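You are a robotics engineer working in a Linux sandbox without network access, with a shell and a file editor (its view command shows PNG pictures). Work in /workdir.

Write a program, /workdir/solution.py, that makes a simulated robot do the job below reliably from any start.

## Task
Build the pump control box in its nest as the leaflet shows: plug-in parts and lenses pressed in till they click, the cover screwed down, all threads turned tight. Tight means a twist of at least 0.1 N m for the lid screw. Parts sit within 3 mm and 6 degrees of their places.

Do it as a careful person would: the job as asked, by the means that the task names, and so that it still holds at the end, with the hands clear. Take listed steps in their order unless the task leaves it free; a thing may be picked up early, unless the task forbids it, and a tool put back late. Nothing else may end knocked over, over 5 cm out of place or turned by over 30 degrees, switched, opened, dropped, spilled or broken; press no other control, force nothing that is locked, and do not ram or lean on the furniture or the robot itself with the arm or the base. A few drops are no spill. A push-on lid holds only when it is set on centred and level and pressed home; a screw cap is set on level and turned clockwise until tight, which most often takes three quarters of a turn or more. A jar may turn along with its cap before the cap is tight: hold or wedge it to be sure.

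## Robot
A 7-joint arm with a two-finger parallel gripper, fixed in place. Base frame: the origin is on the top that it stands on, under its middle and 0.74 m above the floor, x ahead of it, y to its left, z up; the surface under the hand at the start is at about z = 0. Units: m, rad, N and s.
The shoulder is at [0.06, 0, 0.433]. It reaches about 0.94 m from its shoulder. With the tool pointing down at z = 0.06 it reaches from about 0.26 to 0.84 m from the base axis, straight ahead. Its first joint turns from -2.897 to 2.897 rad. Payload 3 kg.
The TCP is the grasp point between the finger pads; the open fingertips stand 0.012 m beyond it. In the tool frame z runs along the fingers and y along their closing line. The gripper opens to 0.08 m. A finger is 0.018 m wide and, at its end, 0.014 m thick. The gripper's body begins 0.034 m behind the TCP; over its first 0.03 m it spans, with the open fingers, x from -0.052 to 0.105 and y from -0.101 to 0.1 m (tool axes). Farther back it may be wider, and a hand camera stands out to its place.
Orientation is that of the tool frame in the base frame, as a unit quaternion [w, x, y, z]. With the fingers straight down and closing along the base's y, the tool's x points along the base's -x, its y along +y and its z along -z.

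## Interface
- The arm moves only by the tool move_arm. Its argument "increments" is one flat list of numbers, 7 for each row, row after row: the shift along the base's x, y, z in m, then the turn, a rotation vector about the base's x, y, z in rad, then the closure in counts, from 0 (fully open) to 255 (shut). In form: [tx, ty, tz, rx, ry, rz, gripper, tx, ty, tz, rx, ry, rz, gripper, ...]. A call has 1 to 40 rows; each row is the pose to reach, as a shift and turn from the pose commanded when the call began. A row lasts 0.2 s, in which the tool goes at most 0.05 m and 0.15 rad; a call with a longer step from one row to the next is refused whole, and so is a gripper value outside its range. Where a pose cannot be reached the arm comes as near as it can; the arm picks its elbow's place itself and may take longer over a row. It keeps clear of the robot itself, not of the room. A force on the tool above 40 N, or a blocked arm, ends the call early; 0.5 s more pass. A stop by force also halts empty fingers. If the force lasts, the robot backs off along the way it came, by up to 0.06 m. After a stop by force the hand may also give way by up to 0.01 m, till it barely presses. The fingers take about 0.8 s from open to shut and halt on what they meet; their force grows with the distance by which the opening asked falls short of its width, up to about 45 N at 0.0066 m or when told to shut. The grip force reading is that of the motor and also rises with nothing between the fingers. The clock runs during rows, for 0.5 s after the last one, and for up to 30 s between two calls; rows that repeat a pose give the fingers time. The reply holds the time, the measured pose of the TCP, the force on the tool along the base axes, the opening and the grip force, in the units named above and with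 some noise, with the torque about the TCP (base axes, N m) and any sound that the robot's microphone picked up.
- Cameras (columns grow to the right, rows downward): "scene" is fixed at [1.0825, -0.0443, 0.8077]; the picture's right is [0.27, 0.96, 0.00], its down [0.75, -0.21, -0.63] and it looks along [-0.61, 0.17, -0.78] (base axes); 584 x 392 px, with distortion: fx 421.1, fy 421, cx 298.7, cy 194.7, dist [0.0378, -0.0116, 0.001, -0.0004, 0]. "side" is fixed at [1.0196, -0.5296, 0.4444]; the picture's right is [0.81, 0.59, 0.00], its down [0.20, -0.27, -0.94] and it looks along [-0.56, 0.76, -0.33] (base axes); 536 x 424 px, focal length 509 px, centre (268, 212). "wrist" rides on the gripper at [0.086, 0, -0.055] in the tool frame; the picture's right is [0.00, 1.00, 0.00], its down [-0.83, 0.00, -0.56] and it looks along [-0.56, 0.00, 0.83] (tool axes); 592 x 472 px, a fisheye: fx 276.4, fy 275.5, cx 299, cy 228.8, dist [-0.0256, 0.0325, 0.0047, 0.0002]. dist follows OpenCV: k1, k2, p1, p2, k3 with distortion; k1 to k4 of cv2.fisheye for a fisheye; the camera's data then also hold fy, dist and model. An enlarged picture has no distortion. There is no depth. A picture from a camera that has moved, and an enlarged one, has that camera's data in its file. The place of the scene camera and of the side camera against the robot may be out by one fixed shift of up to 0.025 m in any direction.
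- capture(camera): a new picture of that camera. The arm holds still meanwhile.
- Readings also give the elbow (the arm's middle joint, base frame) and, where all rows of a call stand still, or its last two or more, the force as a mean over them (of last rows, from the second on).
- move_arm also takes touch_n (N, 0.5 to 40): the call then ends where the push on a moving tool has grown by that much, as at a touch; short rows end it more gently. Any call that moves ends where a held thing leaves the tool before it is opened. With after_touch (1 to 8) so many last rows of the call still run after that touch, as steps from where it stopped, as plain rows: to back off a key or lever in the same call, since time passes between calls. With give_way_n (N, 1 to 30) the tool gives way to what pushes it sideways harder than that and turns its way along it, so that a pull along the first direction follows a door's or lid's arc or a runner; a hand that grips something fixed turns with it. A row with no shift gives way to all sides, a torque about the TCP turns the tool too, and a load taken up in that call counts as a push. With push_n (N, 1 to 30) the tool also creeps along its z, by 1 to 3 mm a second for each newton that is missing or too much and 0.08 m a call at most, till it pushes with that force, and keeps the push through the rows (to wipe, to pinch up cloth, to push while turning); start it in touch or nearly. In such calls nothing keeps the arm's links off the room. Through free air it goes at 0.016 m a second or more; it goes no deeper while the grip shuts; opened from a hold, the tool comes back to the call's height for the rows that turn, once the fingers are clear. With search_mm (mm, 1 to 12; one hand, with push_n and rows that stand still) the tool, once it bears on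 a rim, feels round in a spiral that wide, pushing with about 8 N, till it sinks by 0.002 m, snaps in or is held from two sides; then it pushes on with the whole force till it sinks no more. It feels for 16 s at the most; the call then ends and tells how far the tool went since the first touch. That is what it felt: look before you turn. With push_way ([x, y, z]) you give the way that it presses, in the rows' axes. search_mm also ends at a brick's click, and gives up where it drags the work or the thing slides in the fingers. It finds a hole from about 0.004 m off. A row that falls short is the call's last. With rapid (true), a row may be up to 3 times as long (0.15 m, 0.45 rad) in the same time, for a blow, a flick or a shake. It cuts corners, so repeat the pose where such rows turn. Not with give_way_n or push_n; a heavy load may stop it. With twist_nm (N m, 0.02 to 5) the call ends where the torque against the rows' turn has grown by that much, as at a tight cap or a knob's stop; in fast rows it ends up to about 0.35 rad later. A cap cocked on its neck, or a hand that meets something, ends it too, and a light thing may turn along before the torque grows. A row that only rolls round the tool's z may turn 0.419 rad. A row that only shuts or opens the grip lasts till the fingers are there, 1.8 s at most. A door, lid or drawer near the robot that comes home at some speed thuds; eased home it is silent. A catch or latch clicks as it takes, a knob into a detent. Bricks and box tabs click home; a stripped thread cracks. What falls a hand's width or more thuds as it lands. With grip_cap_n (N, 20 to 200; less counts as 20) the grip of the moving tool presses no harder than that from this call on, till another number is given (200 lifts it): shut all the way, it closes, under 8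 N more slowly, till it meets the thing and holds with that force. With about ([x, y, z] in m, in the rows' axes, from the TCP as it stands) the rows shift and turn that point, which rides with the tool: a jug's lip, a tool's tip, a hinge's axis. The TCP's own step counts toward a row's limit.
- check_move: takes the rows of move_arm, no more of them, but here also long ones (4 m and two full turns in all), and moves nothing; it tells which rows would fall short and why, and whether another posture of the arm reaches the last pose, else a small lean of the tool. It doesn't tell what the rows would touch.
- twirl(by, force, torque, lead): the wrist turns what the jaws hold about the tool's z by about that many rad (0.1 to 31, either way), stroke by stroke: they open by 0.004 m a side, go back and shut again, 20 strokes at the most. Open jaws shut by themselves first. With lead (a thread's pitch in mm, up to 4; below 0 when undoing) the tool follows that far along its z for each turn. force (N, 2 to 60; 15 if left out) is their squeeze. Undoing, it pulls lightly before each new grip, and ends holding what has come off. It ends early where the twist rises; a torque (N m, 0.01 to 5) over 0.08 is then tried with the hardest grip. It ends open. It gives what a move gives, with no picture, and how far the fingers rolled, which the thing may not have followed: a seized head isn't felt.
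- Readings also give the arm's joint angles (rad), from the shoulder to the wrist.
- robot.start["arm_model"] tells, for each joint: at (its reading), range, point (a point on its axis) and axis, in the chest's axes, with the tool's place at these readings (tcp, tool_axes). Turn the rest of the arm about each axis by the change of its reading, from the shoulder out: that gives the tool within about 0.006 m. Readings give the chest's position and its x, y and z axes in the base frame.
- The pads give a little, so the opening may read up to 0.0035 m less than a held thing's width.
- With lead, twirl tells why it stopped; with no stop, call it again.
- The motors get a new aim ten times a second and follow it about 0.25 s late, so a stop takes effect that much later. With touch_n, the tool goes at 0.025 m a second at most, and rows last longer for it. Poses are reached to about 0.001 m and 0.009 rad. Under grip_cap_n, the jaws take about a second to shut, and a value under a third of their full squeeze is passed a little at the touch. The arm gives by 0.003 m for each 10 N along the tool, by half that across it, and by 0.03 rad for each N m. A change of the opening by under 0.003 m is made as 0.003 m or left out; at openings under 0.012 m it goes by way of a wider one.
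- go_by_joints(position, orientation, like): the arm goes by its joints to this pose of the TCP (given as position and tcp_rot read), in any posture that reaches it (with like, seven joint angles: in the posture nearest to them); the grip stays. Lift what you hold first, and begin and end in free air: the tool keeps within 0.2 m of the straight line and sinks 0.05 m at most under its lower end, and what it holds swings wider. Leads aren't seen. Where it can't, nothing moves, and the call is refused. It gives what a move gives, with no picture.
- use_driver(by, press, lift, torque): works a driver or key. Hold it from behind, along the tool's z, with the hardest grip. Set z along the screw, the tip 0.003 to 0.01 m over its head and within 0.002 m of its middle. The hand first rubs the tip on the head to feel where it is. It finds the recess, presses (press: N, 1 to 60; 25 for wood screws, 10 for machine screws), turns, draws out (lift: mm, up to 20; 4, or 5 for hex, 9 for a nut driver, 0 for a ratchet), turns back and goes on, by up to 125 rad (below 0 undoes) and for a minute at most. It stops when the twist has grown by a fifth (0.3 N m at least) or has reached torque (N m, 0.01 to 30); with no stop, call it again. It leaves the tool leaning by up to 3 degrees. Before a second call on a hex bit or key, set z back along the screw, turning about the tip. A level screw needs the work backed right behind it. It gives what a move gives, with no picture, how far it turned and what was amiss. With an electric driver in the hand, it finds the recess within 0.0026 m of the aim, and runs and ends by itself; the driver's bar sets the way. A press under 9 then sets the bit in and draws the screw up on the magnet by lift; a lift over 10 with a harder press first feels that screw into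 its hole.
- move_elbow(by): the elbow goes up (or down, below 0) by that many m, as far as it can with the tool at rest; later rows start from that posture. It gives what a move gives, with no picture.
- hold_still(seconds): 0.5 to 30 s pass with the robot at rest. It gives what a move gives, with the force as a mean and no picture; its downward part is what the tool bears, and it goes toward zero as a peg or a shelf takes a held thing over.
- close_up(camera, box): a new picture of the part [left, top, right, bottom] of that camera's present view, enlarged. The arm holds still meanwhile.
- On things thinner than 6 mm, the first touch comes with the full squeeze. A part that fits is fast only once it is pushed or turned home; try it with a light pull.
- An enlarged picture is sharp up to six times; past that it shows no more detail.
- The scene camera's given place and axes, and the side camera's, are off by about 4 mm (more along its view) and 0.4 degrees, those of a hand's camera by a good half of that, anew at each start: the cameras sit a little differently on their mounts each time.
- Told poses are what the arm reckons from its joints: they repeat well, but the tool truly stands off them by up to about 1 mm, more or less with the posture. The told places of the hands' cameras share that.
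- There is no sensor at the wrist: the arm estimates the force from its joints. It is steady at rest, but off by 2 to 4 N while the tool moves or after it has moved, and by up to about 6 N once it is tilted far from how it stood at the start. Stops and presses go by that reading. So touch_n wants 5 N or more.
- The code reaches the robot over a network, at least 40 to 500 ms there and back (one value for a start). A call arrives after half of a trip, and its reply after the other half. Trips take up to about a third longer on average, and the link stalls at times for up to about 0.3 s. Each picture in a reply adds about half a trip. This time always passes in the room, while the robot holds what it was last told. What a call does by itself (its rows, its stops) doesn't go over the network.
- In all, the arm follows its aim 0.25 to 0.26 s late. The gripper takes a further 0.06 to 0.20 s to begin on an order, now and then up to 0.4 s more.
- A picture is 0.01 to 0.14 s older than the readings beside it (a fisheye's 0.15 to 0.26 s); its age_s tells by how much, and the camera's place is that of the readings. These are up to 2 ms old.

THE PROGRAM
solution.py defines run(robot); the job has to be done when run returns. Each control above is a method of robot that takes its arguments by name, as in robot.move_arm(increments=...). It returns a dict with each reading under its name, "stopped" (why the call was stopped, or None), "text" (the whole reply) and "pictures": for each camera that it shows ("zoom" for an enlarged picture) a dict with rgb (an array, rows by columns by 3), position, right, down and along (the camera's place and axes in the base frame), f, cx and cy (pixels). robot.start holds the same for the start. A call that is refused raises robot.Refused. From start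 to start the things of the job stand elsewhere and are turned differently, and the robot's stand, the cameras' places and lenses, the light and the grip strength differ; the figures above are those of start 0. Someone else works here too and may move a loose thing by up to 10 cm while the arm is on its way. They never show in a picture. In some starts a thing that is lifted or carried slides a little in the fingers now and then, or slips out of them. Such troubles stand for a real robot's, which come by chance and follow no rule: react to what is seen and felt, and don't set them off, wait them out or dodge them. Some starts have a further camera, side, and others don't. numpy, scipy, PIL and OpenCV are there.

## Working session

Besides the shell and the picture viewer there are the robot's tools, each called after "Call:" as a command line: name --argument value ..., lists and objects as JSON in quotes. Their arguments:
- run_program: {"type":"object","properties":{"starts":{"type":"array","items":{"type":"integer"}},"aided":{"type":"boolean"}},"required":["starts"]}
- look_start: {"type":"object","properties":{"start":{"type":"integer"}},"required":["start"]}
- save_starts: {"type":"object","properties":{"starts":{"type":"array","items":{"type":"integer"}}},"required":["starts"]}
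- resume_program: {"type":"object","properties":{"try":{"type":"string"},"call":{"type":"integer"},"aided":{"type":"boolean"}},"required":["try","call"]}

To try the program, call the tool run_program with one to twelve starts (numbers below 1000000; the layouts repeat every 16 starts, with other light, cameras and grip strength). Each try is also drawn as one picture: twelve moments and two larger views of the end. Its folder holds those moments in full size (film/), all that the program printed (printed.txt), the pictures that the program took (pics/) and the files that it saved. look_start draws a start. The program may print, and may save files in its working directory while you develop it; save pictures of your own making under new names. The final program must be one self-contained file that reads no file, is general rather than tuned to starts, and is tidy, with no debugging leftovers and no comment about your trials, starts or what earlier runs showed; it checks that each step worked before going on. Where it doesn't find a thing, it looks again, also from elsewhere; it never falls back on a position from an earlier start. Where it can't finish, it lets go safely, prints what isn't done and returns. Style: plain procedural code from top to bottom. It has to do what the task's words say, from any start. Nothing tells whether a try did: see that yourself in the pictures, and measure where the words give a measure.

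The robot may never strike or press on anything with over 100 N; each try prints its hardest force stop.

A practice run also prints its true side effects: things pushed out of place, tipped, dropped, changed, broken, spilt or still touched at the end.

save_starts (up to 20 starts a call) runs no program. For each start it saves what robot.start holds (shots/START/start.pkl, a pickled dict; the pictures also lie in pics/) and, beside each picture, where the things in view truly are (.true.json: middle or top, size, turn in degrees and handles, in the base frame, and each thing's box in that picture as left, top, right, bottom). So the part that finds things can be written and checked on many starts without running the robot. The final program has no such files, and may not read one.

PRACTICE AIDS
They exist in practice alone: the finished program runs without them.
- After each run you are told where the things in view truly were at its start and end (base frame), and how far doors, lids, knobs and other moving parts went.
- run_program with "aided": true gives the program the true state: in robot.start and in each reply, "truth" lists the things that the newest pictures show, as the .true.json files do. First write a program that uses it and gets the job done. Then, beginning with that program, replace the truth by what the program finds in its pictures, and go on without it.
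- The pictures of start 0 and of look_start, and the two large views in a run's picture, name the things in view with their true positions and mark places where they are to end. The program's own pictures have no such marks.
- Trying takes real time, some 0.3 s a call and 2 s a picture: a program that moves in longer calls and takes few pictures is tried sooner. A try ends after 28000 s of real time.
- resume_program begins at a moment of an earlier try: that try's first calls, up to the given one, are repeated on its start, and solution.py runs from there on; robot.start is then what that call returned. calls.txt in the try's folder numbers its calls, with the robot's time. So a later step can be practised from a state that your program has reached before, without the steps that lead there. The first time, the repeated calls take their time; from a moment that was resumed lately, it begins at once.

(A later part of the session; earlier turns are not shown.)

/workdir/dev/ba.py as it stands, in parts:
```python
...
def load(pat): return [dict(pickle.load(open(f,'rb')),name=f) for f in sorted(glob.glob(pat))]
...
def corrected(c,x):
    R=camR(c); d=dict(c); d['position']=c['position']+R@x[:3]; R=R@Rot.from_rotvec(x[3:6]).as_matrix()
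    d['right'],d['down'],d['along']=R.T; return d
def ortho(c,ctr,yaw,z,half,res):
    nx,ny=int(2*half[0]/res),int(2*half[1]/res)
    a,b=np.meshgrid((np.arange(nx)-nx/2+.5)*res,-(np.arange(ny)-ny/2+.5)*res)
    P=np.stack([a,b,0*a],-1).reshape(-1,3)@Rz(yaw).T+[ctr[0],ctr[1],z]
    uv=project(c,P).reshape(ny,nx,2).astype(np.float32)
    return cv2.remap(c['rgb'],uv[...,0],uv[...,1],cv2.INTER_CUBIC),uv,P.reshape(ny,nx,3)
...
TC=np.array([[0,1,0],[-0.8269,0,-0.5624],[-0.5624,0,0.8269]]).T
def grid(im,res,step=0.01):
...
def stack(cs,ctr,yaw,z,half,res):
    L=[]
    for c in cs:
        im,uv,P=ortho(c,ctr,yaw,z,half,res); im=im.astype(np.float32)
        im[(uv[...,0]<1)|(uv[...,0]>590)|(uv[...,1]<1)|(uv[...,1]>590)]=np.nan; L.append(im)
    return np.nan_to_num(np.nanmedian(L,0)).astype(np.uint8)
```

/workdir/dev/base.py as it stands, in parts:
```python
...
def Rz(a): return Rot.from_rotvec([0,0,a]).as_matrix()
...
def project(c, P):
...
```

View /workdir/pics/m.png

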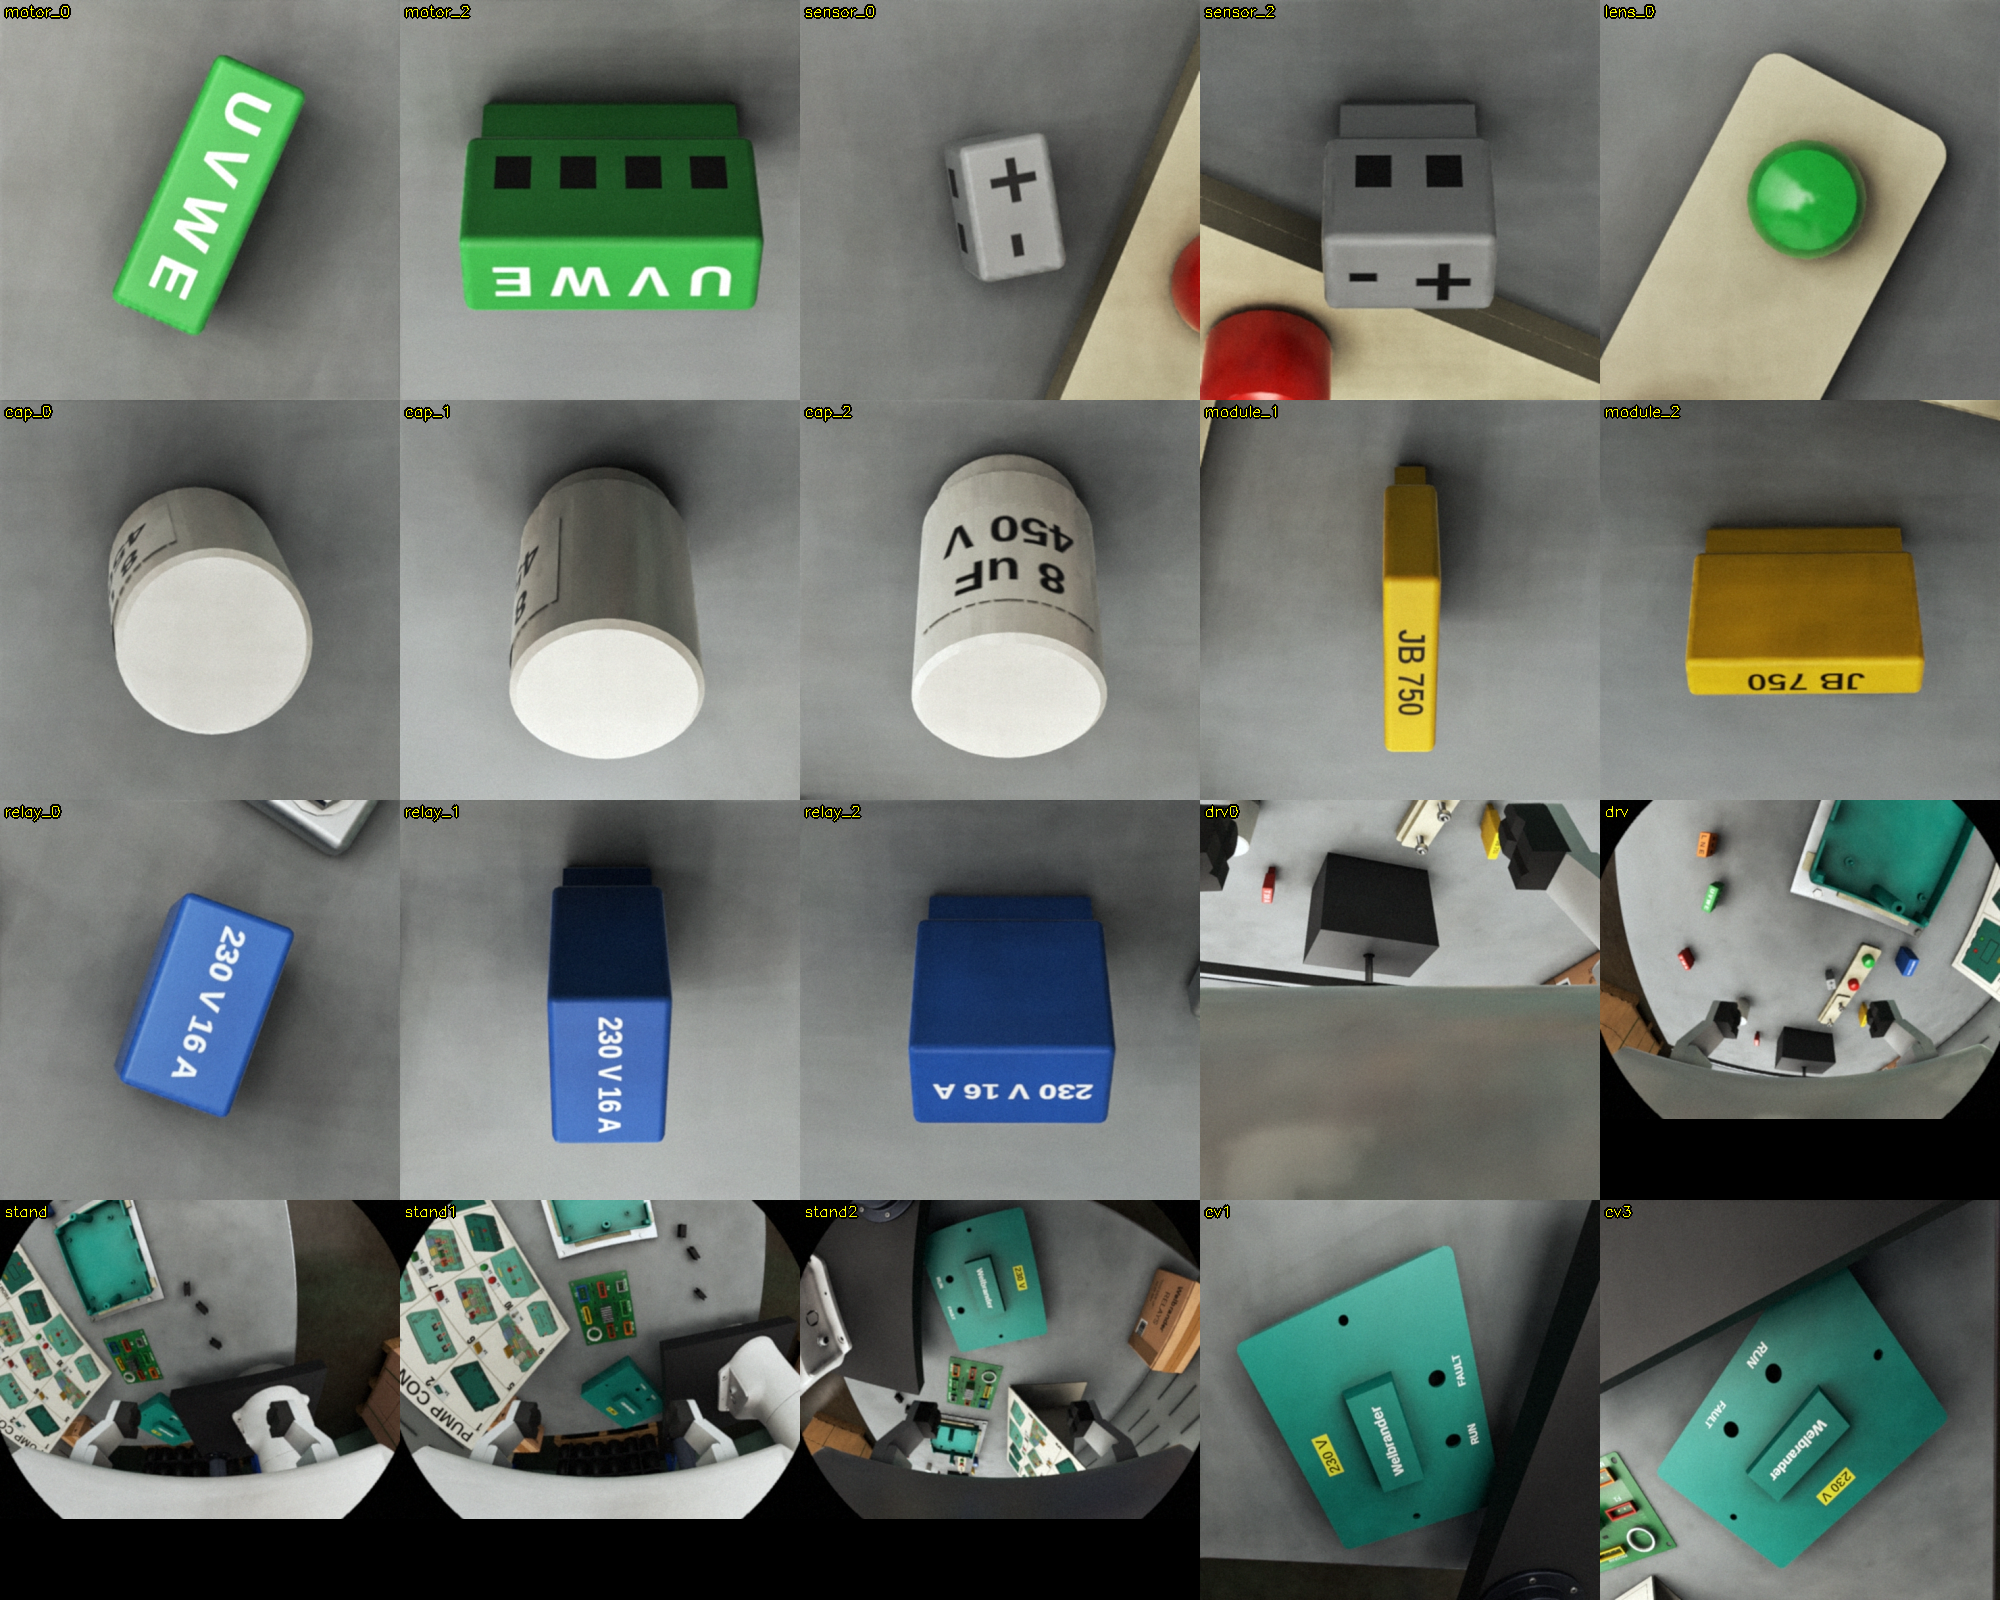

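```bash
cd /workdir; cat >> dev/ba.py <<'EOF'
def cor(x): x=np.array(x,float); return np.r_[TC.T@x[:3],TC.T@x[3:6]]*1e-3
def sweep(cs,ctr,yaw,half,res,zs):
    out=[]
    for z in zs:
        L=[]
        for c in cs:
            im=ortho(c,ctr,yaw,z,half,res)[0].astype(np.float32)
            im=cv2.GaussianBlur(im,(0,0),1.0)
            g=np.stack([cv2.Sobel(im,cv2.CV_32F,1,0),cv2.Sobel(im,cv2.CV_32F,0,1)])
            L.append(np.sqrt((g**2).sum((0,3))))
        L=np.array(L); L-=L.mean((1,2),keepdims=True); L/=L.std((1,2),keepdims=True)
        out.append((L.mean(0)**2).mean())
    return np.array(out)
EOF
python3 - <<'EOF' 2>&1 | grep -v Warn
import sys; sys.path.insert(0,'/workdir/dev')
from ba import *
cc=pickle.load(open('dev/board_cams.pkl','rb'))
zs=np.arange(0.022,0.032,0.0002)
s=sweep(cc[:13],[0.202,0.301],0,[0.014,0.012],0.0002,zs); print('sink top',zs[s.argmax()])
zs=np.arange(0.005,0.012,0.0002)
for c in ([0.157,0.34],[0.248,0.337],[0.156,0.266],[0.247,0.263]):
    s=sweep(cc[:12],c,0,[0.018,0.016],0.0002,zs); print('sock top',zs[s.argmax()])
X=[2.16,-1.82,-2.0,-5.89,-2.25,-1.74]
cs=[corrected(c,cor(X)) for c in load('runs/004_start13/bx0*.pkl')]
ims=[grid(stack(cs,[0.43,0.27],0,z,[0.125,0.1],0.00025),0.00025) for z in (0.004,0.016,0.027,0.066)]
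cv2.imwrite('pics/m.png',np.vstack([np.hstack(ims[:2]),np.hstack(ims[2:])])[:,:,::-1])
EOF
```

```text
sink top 0.025399999999999978
sock top 0.007999999999999995
sock top 0.007999999999999995
sock top 0.007999999999999995
sock top 0.007999999999999995
```

View /workdir/pics/m.png

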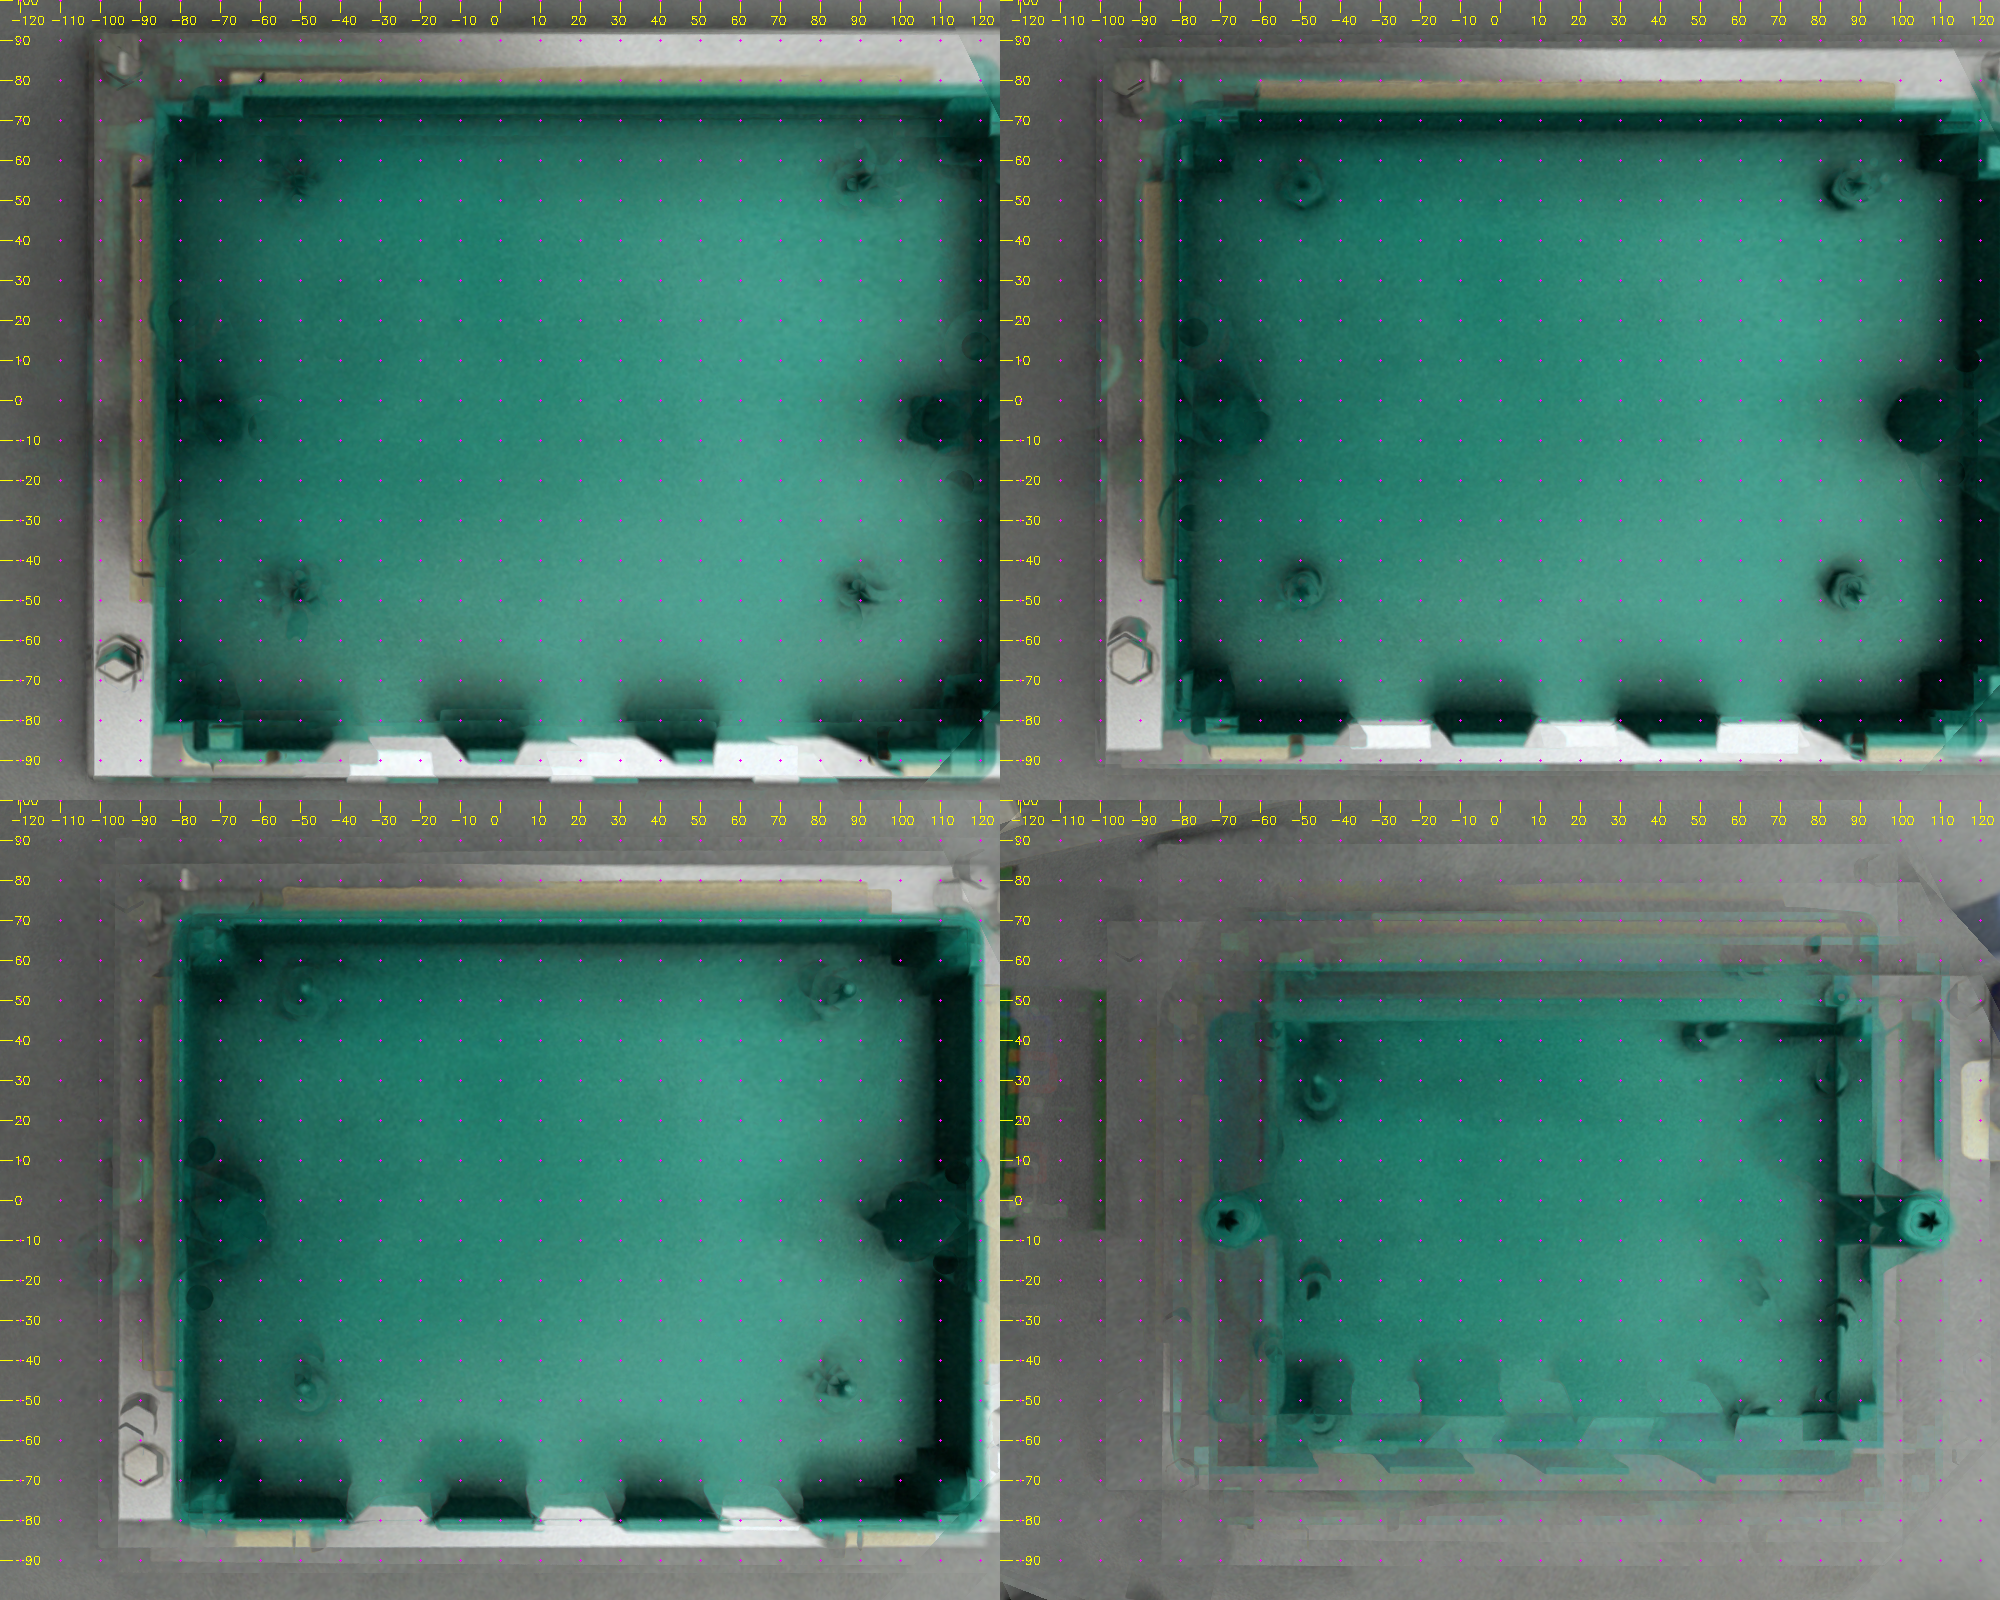

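```bash
cd /workdir; cat >> dev/ba.py <<'EOF'
def seg(a,b,step=0.002):
    a=np.array(a,float);b=np.array(b,float); n=max(2,int(round(np.linalg.norm(b-a)/step))) if step<1 else step
    t=(np.arange(n)[:,None]+.5)/n; return np.hstack([a+t*(b-a),np.tile((b-a)/np.linalg.norm(b-a),(n,1))])
def rect(cx,cy,z,L,W,cut=0.001,n=10):
    x,y=L/2,W/2
    return np.vstack([seg([cx-x+cut,cy-y,z],[cx+x-cut,cy-y,z],n),seg([cx+x,cy-y+cut,z],[cx+x,cy+y-cut,z],n),seg([cx+x-cut,cy+y,z],[cx-x+cut,cy+y,z],n),seg([cx-x,cy+y-cut,z],[cx-x,cy-y+cut,z],n)])
def circ(cx,cy,z,D,n=24):
    a=np.arange(n)*2*np.pi/n; return np.stack([cx+D/2*np.cos(a),cy+D/2*np.sin(a),z+0*a,-np.sin(a),np.cos(a),0*a],1)
def place(E,x,y,z,yaw,rx=0,ry=0):
    R=Rot.from_rotvec([rx,ry,0]).as_matrix()@Rz(yaw); return np.hstack([E[:,:3]@R.T+[x,y,z],E[:,3:]@R.T])
def facing(c,E):
    # keep edges whose outward side faces away from the camera (silhouettes of a top face)
    n=np.stack([E[:,4],-E[:,3]],1); return np.einsum('ij,ij->i',n,c['position'][:2]-E[:,:2])<0.003
def hits(c,E,reach):
    if 'sm' not in c: c['sm']=cv2.GaussianBlur(np.sqrt(c['rgb'].astype(np.float32)),(0,0),0.8)
    u=project(c,E[:,:3]); t=project(c,E[:,:3]+E[:,3:]*1e-4)-u; t/=np.linalg.norm(t,axis=1,keepdims=True)
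    n=np.stack([t[:,1],-t[:,0]],1)
    sc=np.median(c['f']/((E[:,:3]-c['position'])@c['along'])); k=max(2.5,reach*sc)
    s=np.arange(-np.ceil(k)-1,np.ceil(k)+1.1,0.5)
    pr=0
    for a in (-2,-1,0,1,2):
        q=(u[:,None]+a*t[:,None]+s[None,:,None]*n[:,None]).astype(np.float32)
        pr=pr+cv2.remap(c['sm'],q[...,0],q[...,1],cv2.INTER_LINEAR,borderMode=cv2.BORDER_REPLICATE)/5
    g=np.linalg.norm(pr[:,2:]-pr[:,:-2],axis=2); s=s[1:-1]
    pk=np.zeros_like(g); pk[:,1:-1]=np.where((g[:,1:-1]>=g[:,:-2])&(g[:,1:-1]>g[:,2:]),g[:,1:-1],0)
    i=np.clip((pk*np.exp(-0.5*(s/k)**2)).argmax(1),1,len(s)-2); r=np.arange(len(u))
    a,b,cc=g[r,i-1],g[r,i],g[r,i+1]; off=s[i]+0.25*(a-cc)/np.minimum(a-2*b+cc,-1e-6)
    w=np.clip(pk[r,i]/0.4,0,1)*(pk[r,i]>0.1)*((u>4)&(u<np.array(c['rgb'].shape[1::-1])-5)).all(1)
    return u+off[:,None]*n,n,w/sc*1e3
def fit(cs,model,x0,reaches,prior=None,sil=False,camf=None,fs=0.08):
    x=np.array(x0,float); x0=x.copy()
    for reach in reaches:
        H=[]
        for k,c in enumerate(cs):
            cc=camf(x,k) if camf else c
            E=model(x,cc); h=list(hits(cc,E,reach)); c['sm']=cc['sm']
            if sil: h[2]=h[2]*(facing(cc,E) if sil is True else (facing(cc,E)|sil))
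            H.append(h)
        def f(x):
            o=[]
            for k,c in enumerate(cs):
                cc=camf(x,k) if camf else c
                o.append(((project(cc,model(x,cc)[:,:3])-H[k][0])*H[k][1]).sum(1)*H[k][2])
            e=np.concatenate(o); s=max(fs,reach*200); e=np.sign(e)*np.sqrt(np.log1p((e/s)**2))
            return e if prior is None else np.r_[e,(x-x0)/prior]
        r=least_squares(f,x,x_scale=1.0,diff_step=None,max_nfev=15); x=r.x
    W=np.concatenate([h[2] for h in H]); e=np.sqrt(np.expm1(r.fun[:len(W)]**2))*max(fs,reach*200)
    return x,np.median(e[W>0]),(W>0).mean()
def draw(c,E,col=(255,0,255),s=1):
    im=cv2.resize(c['rgb'],None,fx=s,fy=s,interpolation=cv2.INTER_CUBIC)
    for u in (project(c,E[:,:3])+.5)*s-.5:
        if abs(u).max()<5000: cv2.circle(im,tuple((u*16).astype(int)),16,col,-1,cv2.LINE_AA,4)
    return im[:,:,::-1]
EOF
python3 - <<'EOF' 2>&1 | grep -v Warn
import sys; sys.path.insert(0,'/workdir/dev')
from ba import *
cs=load('runs/004_start13/bd*.pkl')+load('runs/004_start13/bq*.pkl')
SO=[(0,36,37.8,10.6),(46,34,31.8,19.6),(-46,-4,30.8,12.8),(46,-4,30.8,12.8),(-46,-40,28.8,14.8),(0,-40,35.8,14.8),(46,-40,21.8,14.8)]
def model(x,c):
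    zs,zb,gr,ring,hx,hy,hd,ry,L,W=x[12:22]
    E=[rect(a,b,zs,l+gr,w+gr,1,8) for a,b,l,w in SO]+[circ(-46,ry,zs,ring)]+[rect(0,0,zb,L,W,5,20)]
    E+=[circ(i*hx,j*hy,zb,hd,12) for i in(-1,1) for j in (-1,1)]
    E=np.vstack(E); E[:,:3]*=1e-3
    return place(E,*(x[6:12]*1e-3))
x0=[2.16,-1.82,-2.4,-5.89,-2.25,-1.74, 202.2,305,0,-35,0,0, 10.2,2,0,30.6,68,50,5.6,32,150,114]
pr=np.array([3,3,.01,5,5,5, 3,3,1,30,2,2, 1,.01,1,1,1,1,1,1,1,1.])
sil=np.r_[np.zeros(7*32+24,bool),np.ones(80+48,bool)]
camf=lambda x,k:corrected(cs[k],cor(x[:6]))
x,e,fr=fit(cs,model,x0,[0.001,0.0006,0.0004,0.0003],pr,sil,camf)
print(x.round(2),e,fr)
cv2.imwrite('pics/m.png',np.hstack([draw(camf(x,k),model(x,None),s=1.5) for k in (6,13)]))
# per view poses
for k in range(len(cs)):
    c=camf(x,k)
    y,e,fr=fit([c],lambda y,c:model(np.r_[x[:6],y,x[10:]],c),x[6:10],[0.0006,0.0003],np.array([1,1,1,10.]),sil)
    print(k,(y-x[6:10]).round(2),round(e,3))
EOF
```

```text
Traceback (most recent call last):
  File "<stdin>", line 15, in <module>
  File "/workdir/dev/ba.py", line 120, in fit
    if sil: h[2]=h[2]*(facing(cc,E) if sil is True else (facing(cc,E)|sil))
       ^^^
ValueError: The truth value of an array with more than one element is ambiguous. Use a.any() or a.all()
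```

View /workdir/pics/m.png

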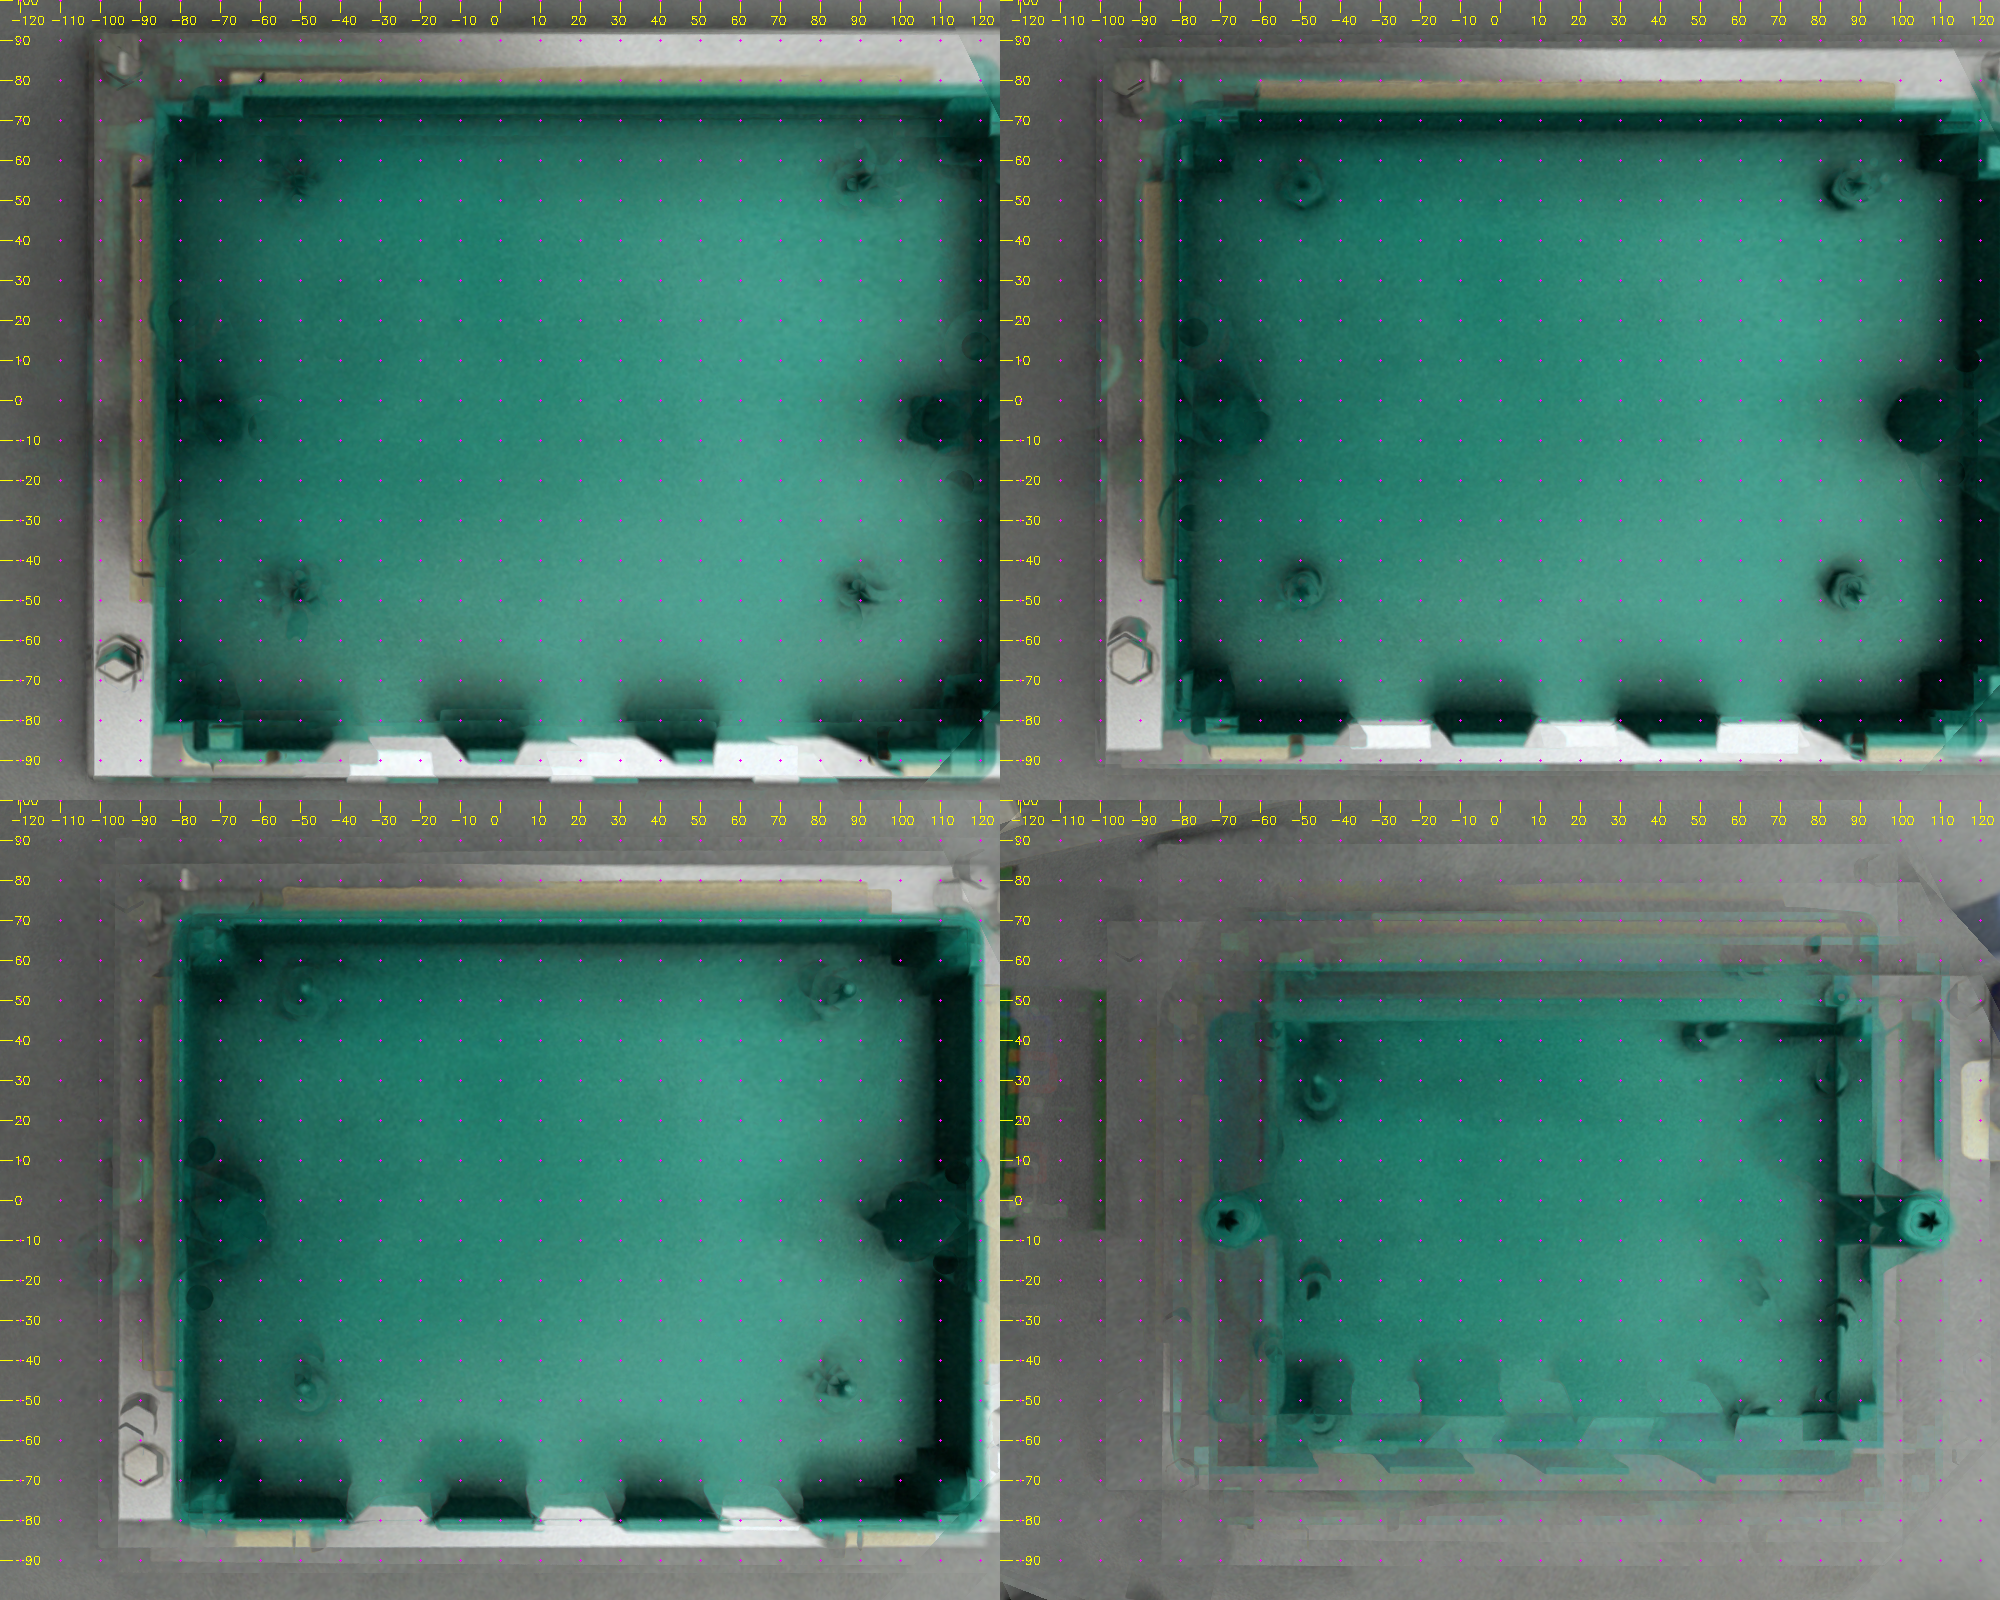

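```bash
cd /workdir; sed -i 's/            if sil: h\[2\]/            if sil is not False: h[2]/' dev/ba.py
cat > dev/m1.py <<'EOF'
import sys; sys.path.insert(0,'/workdir/dev')
from ba import *
cs=load('runs/004_start13/bd*.pkl')+load('runs/004_start13/bq*.pkl')
SO=[(0,36,37.8,10.6),(46,34,31.8,19.6),(-46,-4,30.8,12.8),(46,-4,30.8,12.8),(-46,-40,28.8,14.8),(0,-40,35.8,14.8),(46,-40,21.8,14.8)]
def model(x,c):
    zs,zb,gr,ring,hx,hy,hd,ry,L,W=x[12:22]
    E=[rect(a,b,zs,l+gr,w+gr,1,8) for a,b,l,w in SO]+[circ(-46,ry,zs,ring)]+[rect(0,0,zb,L,W,5,20)]
    E+=[circ(i*hx,j*hy,zb,hd,12) for i in(-1,1) for j in (-1,1)]
    E=np.vstack(E); E[:,:3]*=1e-3
    return place(E,*(x[6:12]*1e-3))
x0=[2.16,-1.82,-2.4,-5.89,-2.25,-1.74, 202.2,305,0,-35,0,0, 10.2,2,0,30.6,68,50,5.6,32,150,114]
pr=np.array([3,3,.01,5,5,5, 3,3,1,30,2,2, 1,.01,1,1,1,1,1,1,1,1.])
sil=np.r_[np.zeros(7*32+24,bool),np.zeros(80,bool),np.ones(48,bool)]
camf=lambda x,k:corrected(cs[k],cor(x[:6]))
x,e,fr=fit(cs,model,x0,[0.001,0.0006,0.0004,0.0003],pr,sil,camf)
print(x.round(2),e,fr)
for k in range(len(cs)):
    c=camf(x,k)
    y,e,fr=fit([c],lambda y,c:model(np.r_[x[:6],y,x[10:]],c),x[6:10],[0.0006,0.0003],np.array([1,1,1,10.]),sil)
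    print(k,(y-x[6:10]).round(2),round(e,3))
X=x[:6]
cs=[corrected(c,cor(X)) for c in load('runs/004_start13/bx*.pkl')]
def model2(x,c):
    zr,L,W,zp,px,dp,dh,wall,nw,nx,zf,zn,pgz,pgx,pgy0,pgy1,pgd=x[4:]
    E=[rect(0,0,zr,L,W,8,24)[24:],rect(0,0,zr,L-2*wall,W-2*wall,16,24)[24:]]
    for a,b in [(-90,-nx-nw/2),(-nx+nw/2,-nw/2),(nw/2,nx-nw/2),(nx+nw/2,90)]:
        E+=[seg([a+1,-W/2,zr],[b-1,-W/2,zr],8),seg([a+1,-W/2+wall,zr],[b-1,-W/2+wall,zr],8)]
    for a in(-nx,0,nx):
        E+=[seg([a-nw/2+2,-W/2,zf],[a+nw/2-2,-W/2,zf],8)]
        for s in(-1,1): E+=[seg([a+s*nw/2,-W/2,zr-2],[a+s*nw/2,-W/2,zf+2],6)]
    for s in(-1,1): 
        E+=[circ(s*px,0,zp,dp),circ(s*px,0,zp,dh)]
        for y in (pgy0,pgy1): E+=[circ(s*pgx,y,pgz,pgd,16)]
    E=np.vstack(E); E[:,:3]*=1e-3
    return place(E,*(x[:4]*1e-3))
x0=[449.3,265,0,0, 30,200,152,71,87.3,13,5.6,3,20,46,12,6,18,68,58,-42,9]
pr=np.array([3,3,.01,20]+[3]*17)
x,e,fr=fit(cs,model2,x0,[0.002,0.0012,0.0008,0.0005,0.0004],pr)
print(x.round(2),e,fr)
cv2.imwrite('pics/m.png',np.vstack([np.hstack([draw(cs[k],model2(x,None),s=1.5) for k in r]) for r in [(0,2),(5,7)]]))
EOF
python3 dev/m1.py
```

```text
[  1.94  -1.9   -2.4   -5.77  -1.16  -4.13 202.1  304.94  -0.67 -31.24   0.8   -1.5   11.07   2.    -0.09  30.29  67.98  50.06   5.98  31.99 149.77 113.65] 0.13390094893013338 0.5419621749408984
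0 [-0.16 -0.    0.02  1.08] 0.136
1 [ 0.07 -0.12  0.14  0.61] 0.093
2 [ 0.1   0.03  0.22 -0.75] 0.11
3 [-0.01 -0.14 -0.22 -0.72] 0.08
4 [ 0.1  -0.14  0.15 -0.02] 0.083
5 [ 0.01 -0.11 -0.08  0.31] 0.092
6 [-0.25 -0.06 -0.36  0.54] 0.077
7 [ 0.01  0.13 -0.03 -0.54] 0.103
8 [-0.44  0.03 -0.16 -0.24] 0.08
9 [-0.11  0.28  0.1  -0.72] 0.082
10 [ 0.06 -0.01  0.    0.07] 0.073
11 [-0.06  0.26  0.13  0.06] 0.085
12 [-0.04  0.02 -0.14 -0.21] 0.087
13 [-0.15  0.12 -0.05  3.16] 0.075
14 [0.19 0.09 0.04 0.25] 0.077
15 [-0.04  0.   -0.4  -0.18] 0.069
16 [ 0.03  0.26  0.25 -1.4 ] 0.054
17 [ 0.13  0.04 -0.41 -0.03] 0.039
[449.22 264.82   0.     1.42  31.09 200.03 151.91  69.85  85.93  12.1    5.22   2.95  20.99  45.92  13.16   6.    19.4   68.    58.07 -41.92   9.78] 0.1568834255023211 0.5501274426508072
```

View /workdir/pics/m.png

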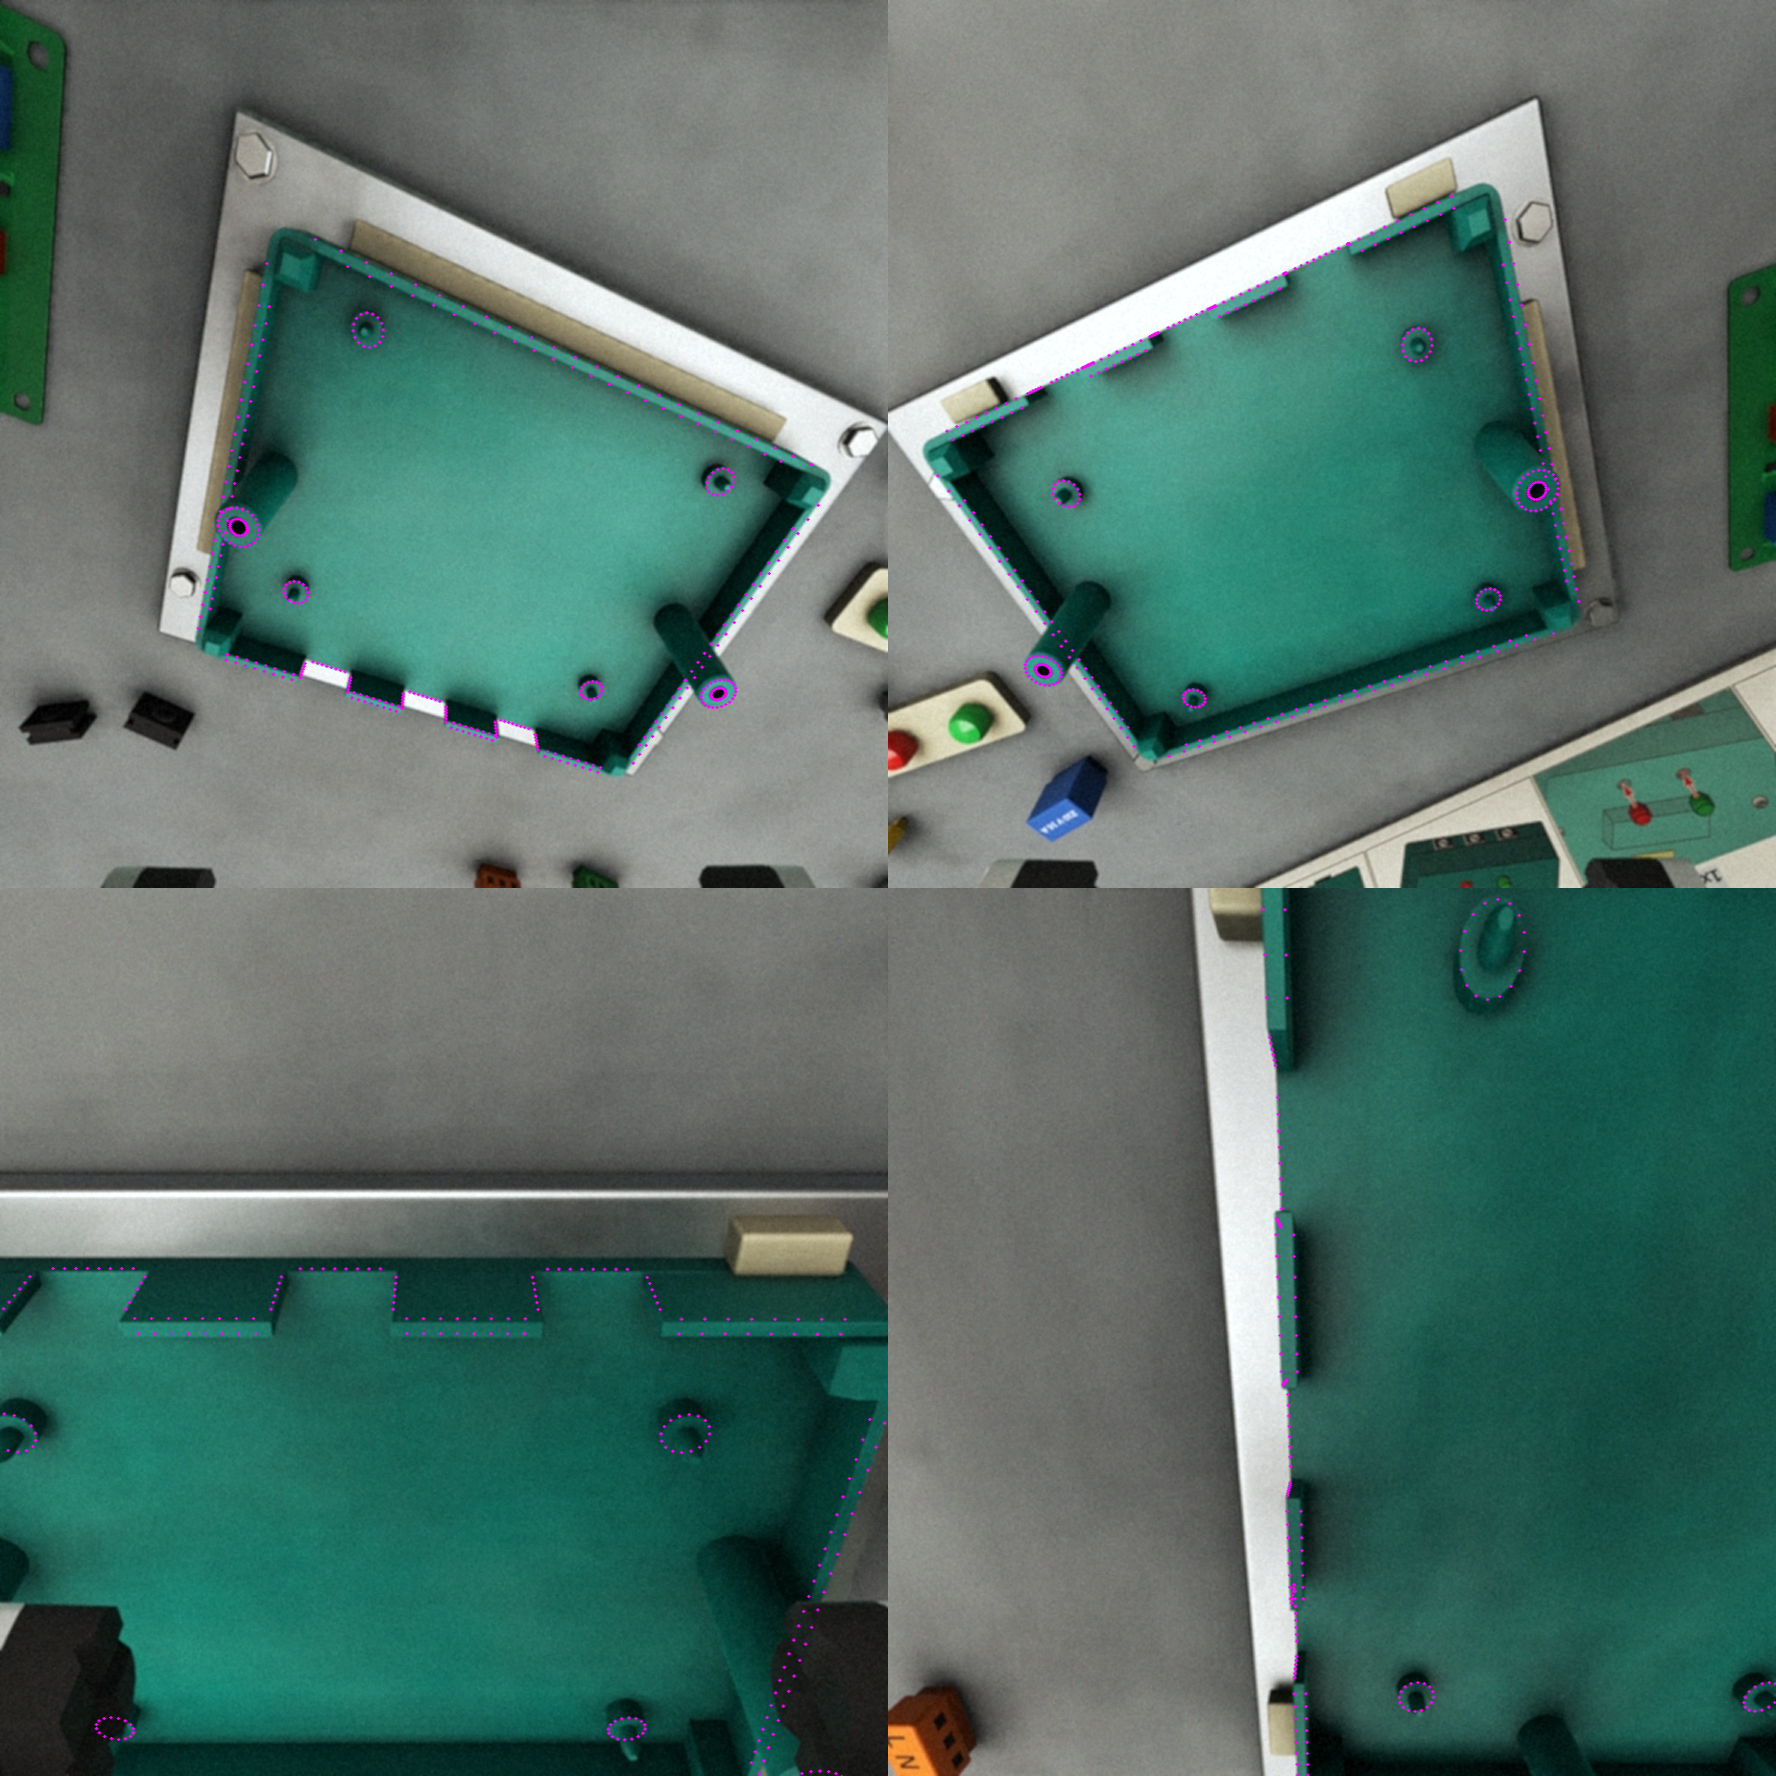

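```bash
cd /workdir; cat > dev/m2.py <<'EOF'
import sys; sys.path.insert(0,'/workdir/dev')
from ba import *
X=[1.94,-1.9,-2.4,-5.77,-1.16,-4.13]
cs=[corrected(c,cor(X)) for c in load('runs/005_start13/cv*.pkl')]
ims=[grid(stack(cs,[-0.039,0.303],np.radians(26),z,[0.11,0.09],0.00025),0.00025) for z in (0.042,0.058)]
top=np.hstack(ims)
cs=[corrected(c,cor(X)) for c in load('runs/005_start13/stand*.pkl')]
ims=[grid(ortho(c,[0,0.1],0,0.1,[0.44,0.36],0.001)[0],0.001,0.05) for c in cs[1:]]
cv2.imwrite('pics/m.png',np.vstack([top,np.hstack(ims)])[:,:,::-1])
EOF
python3 dev/m2.py 2>&1 | grep -v -i warn
```

```text
(no output)
```

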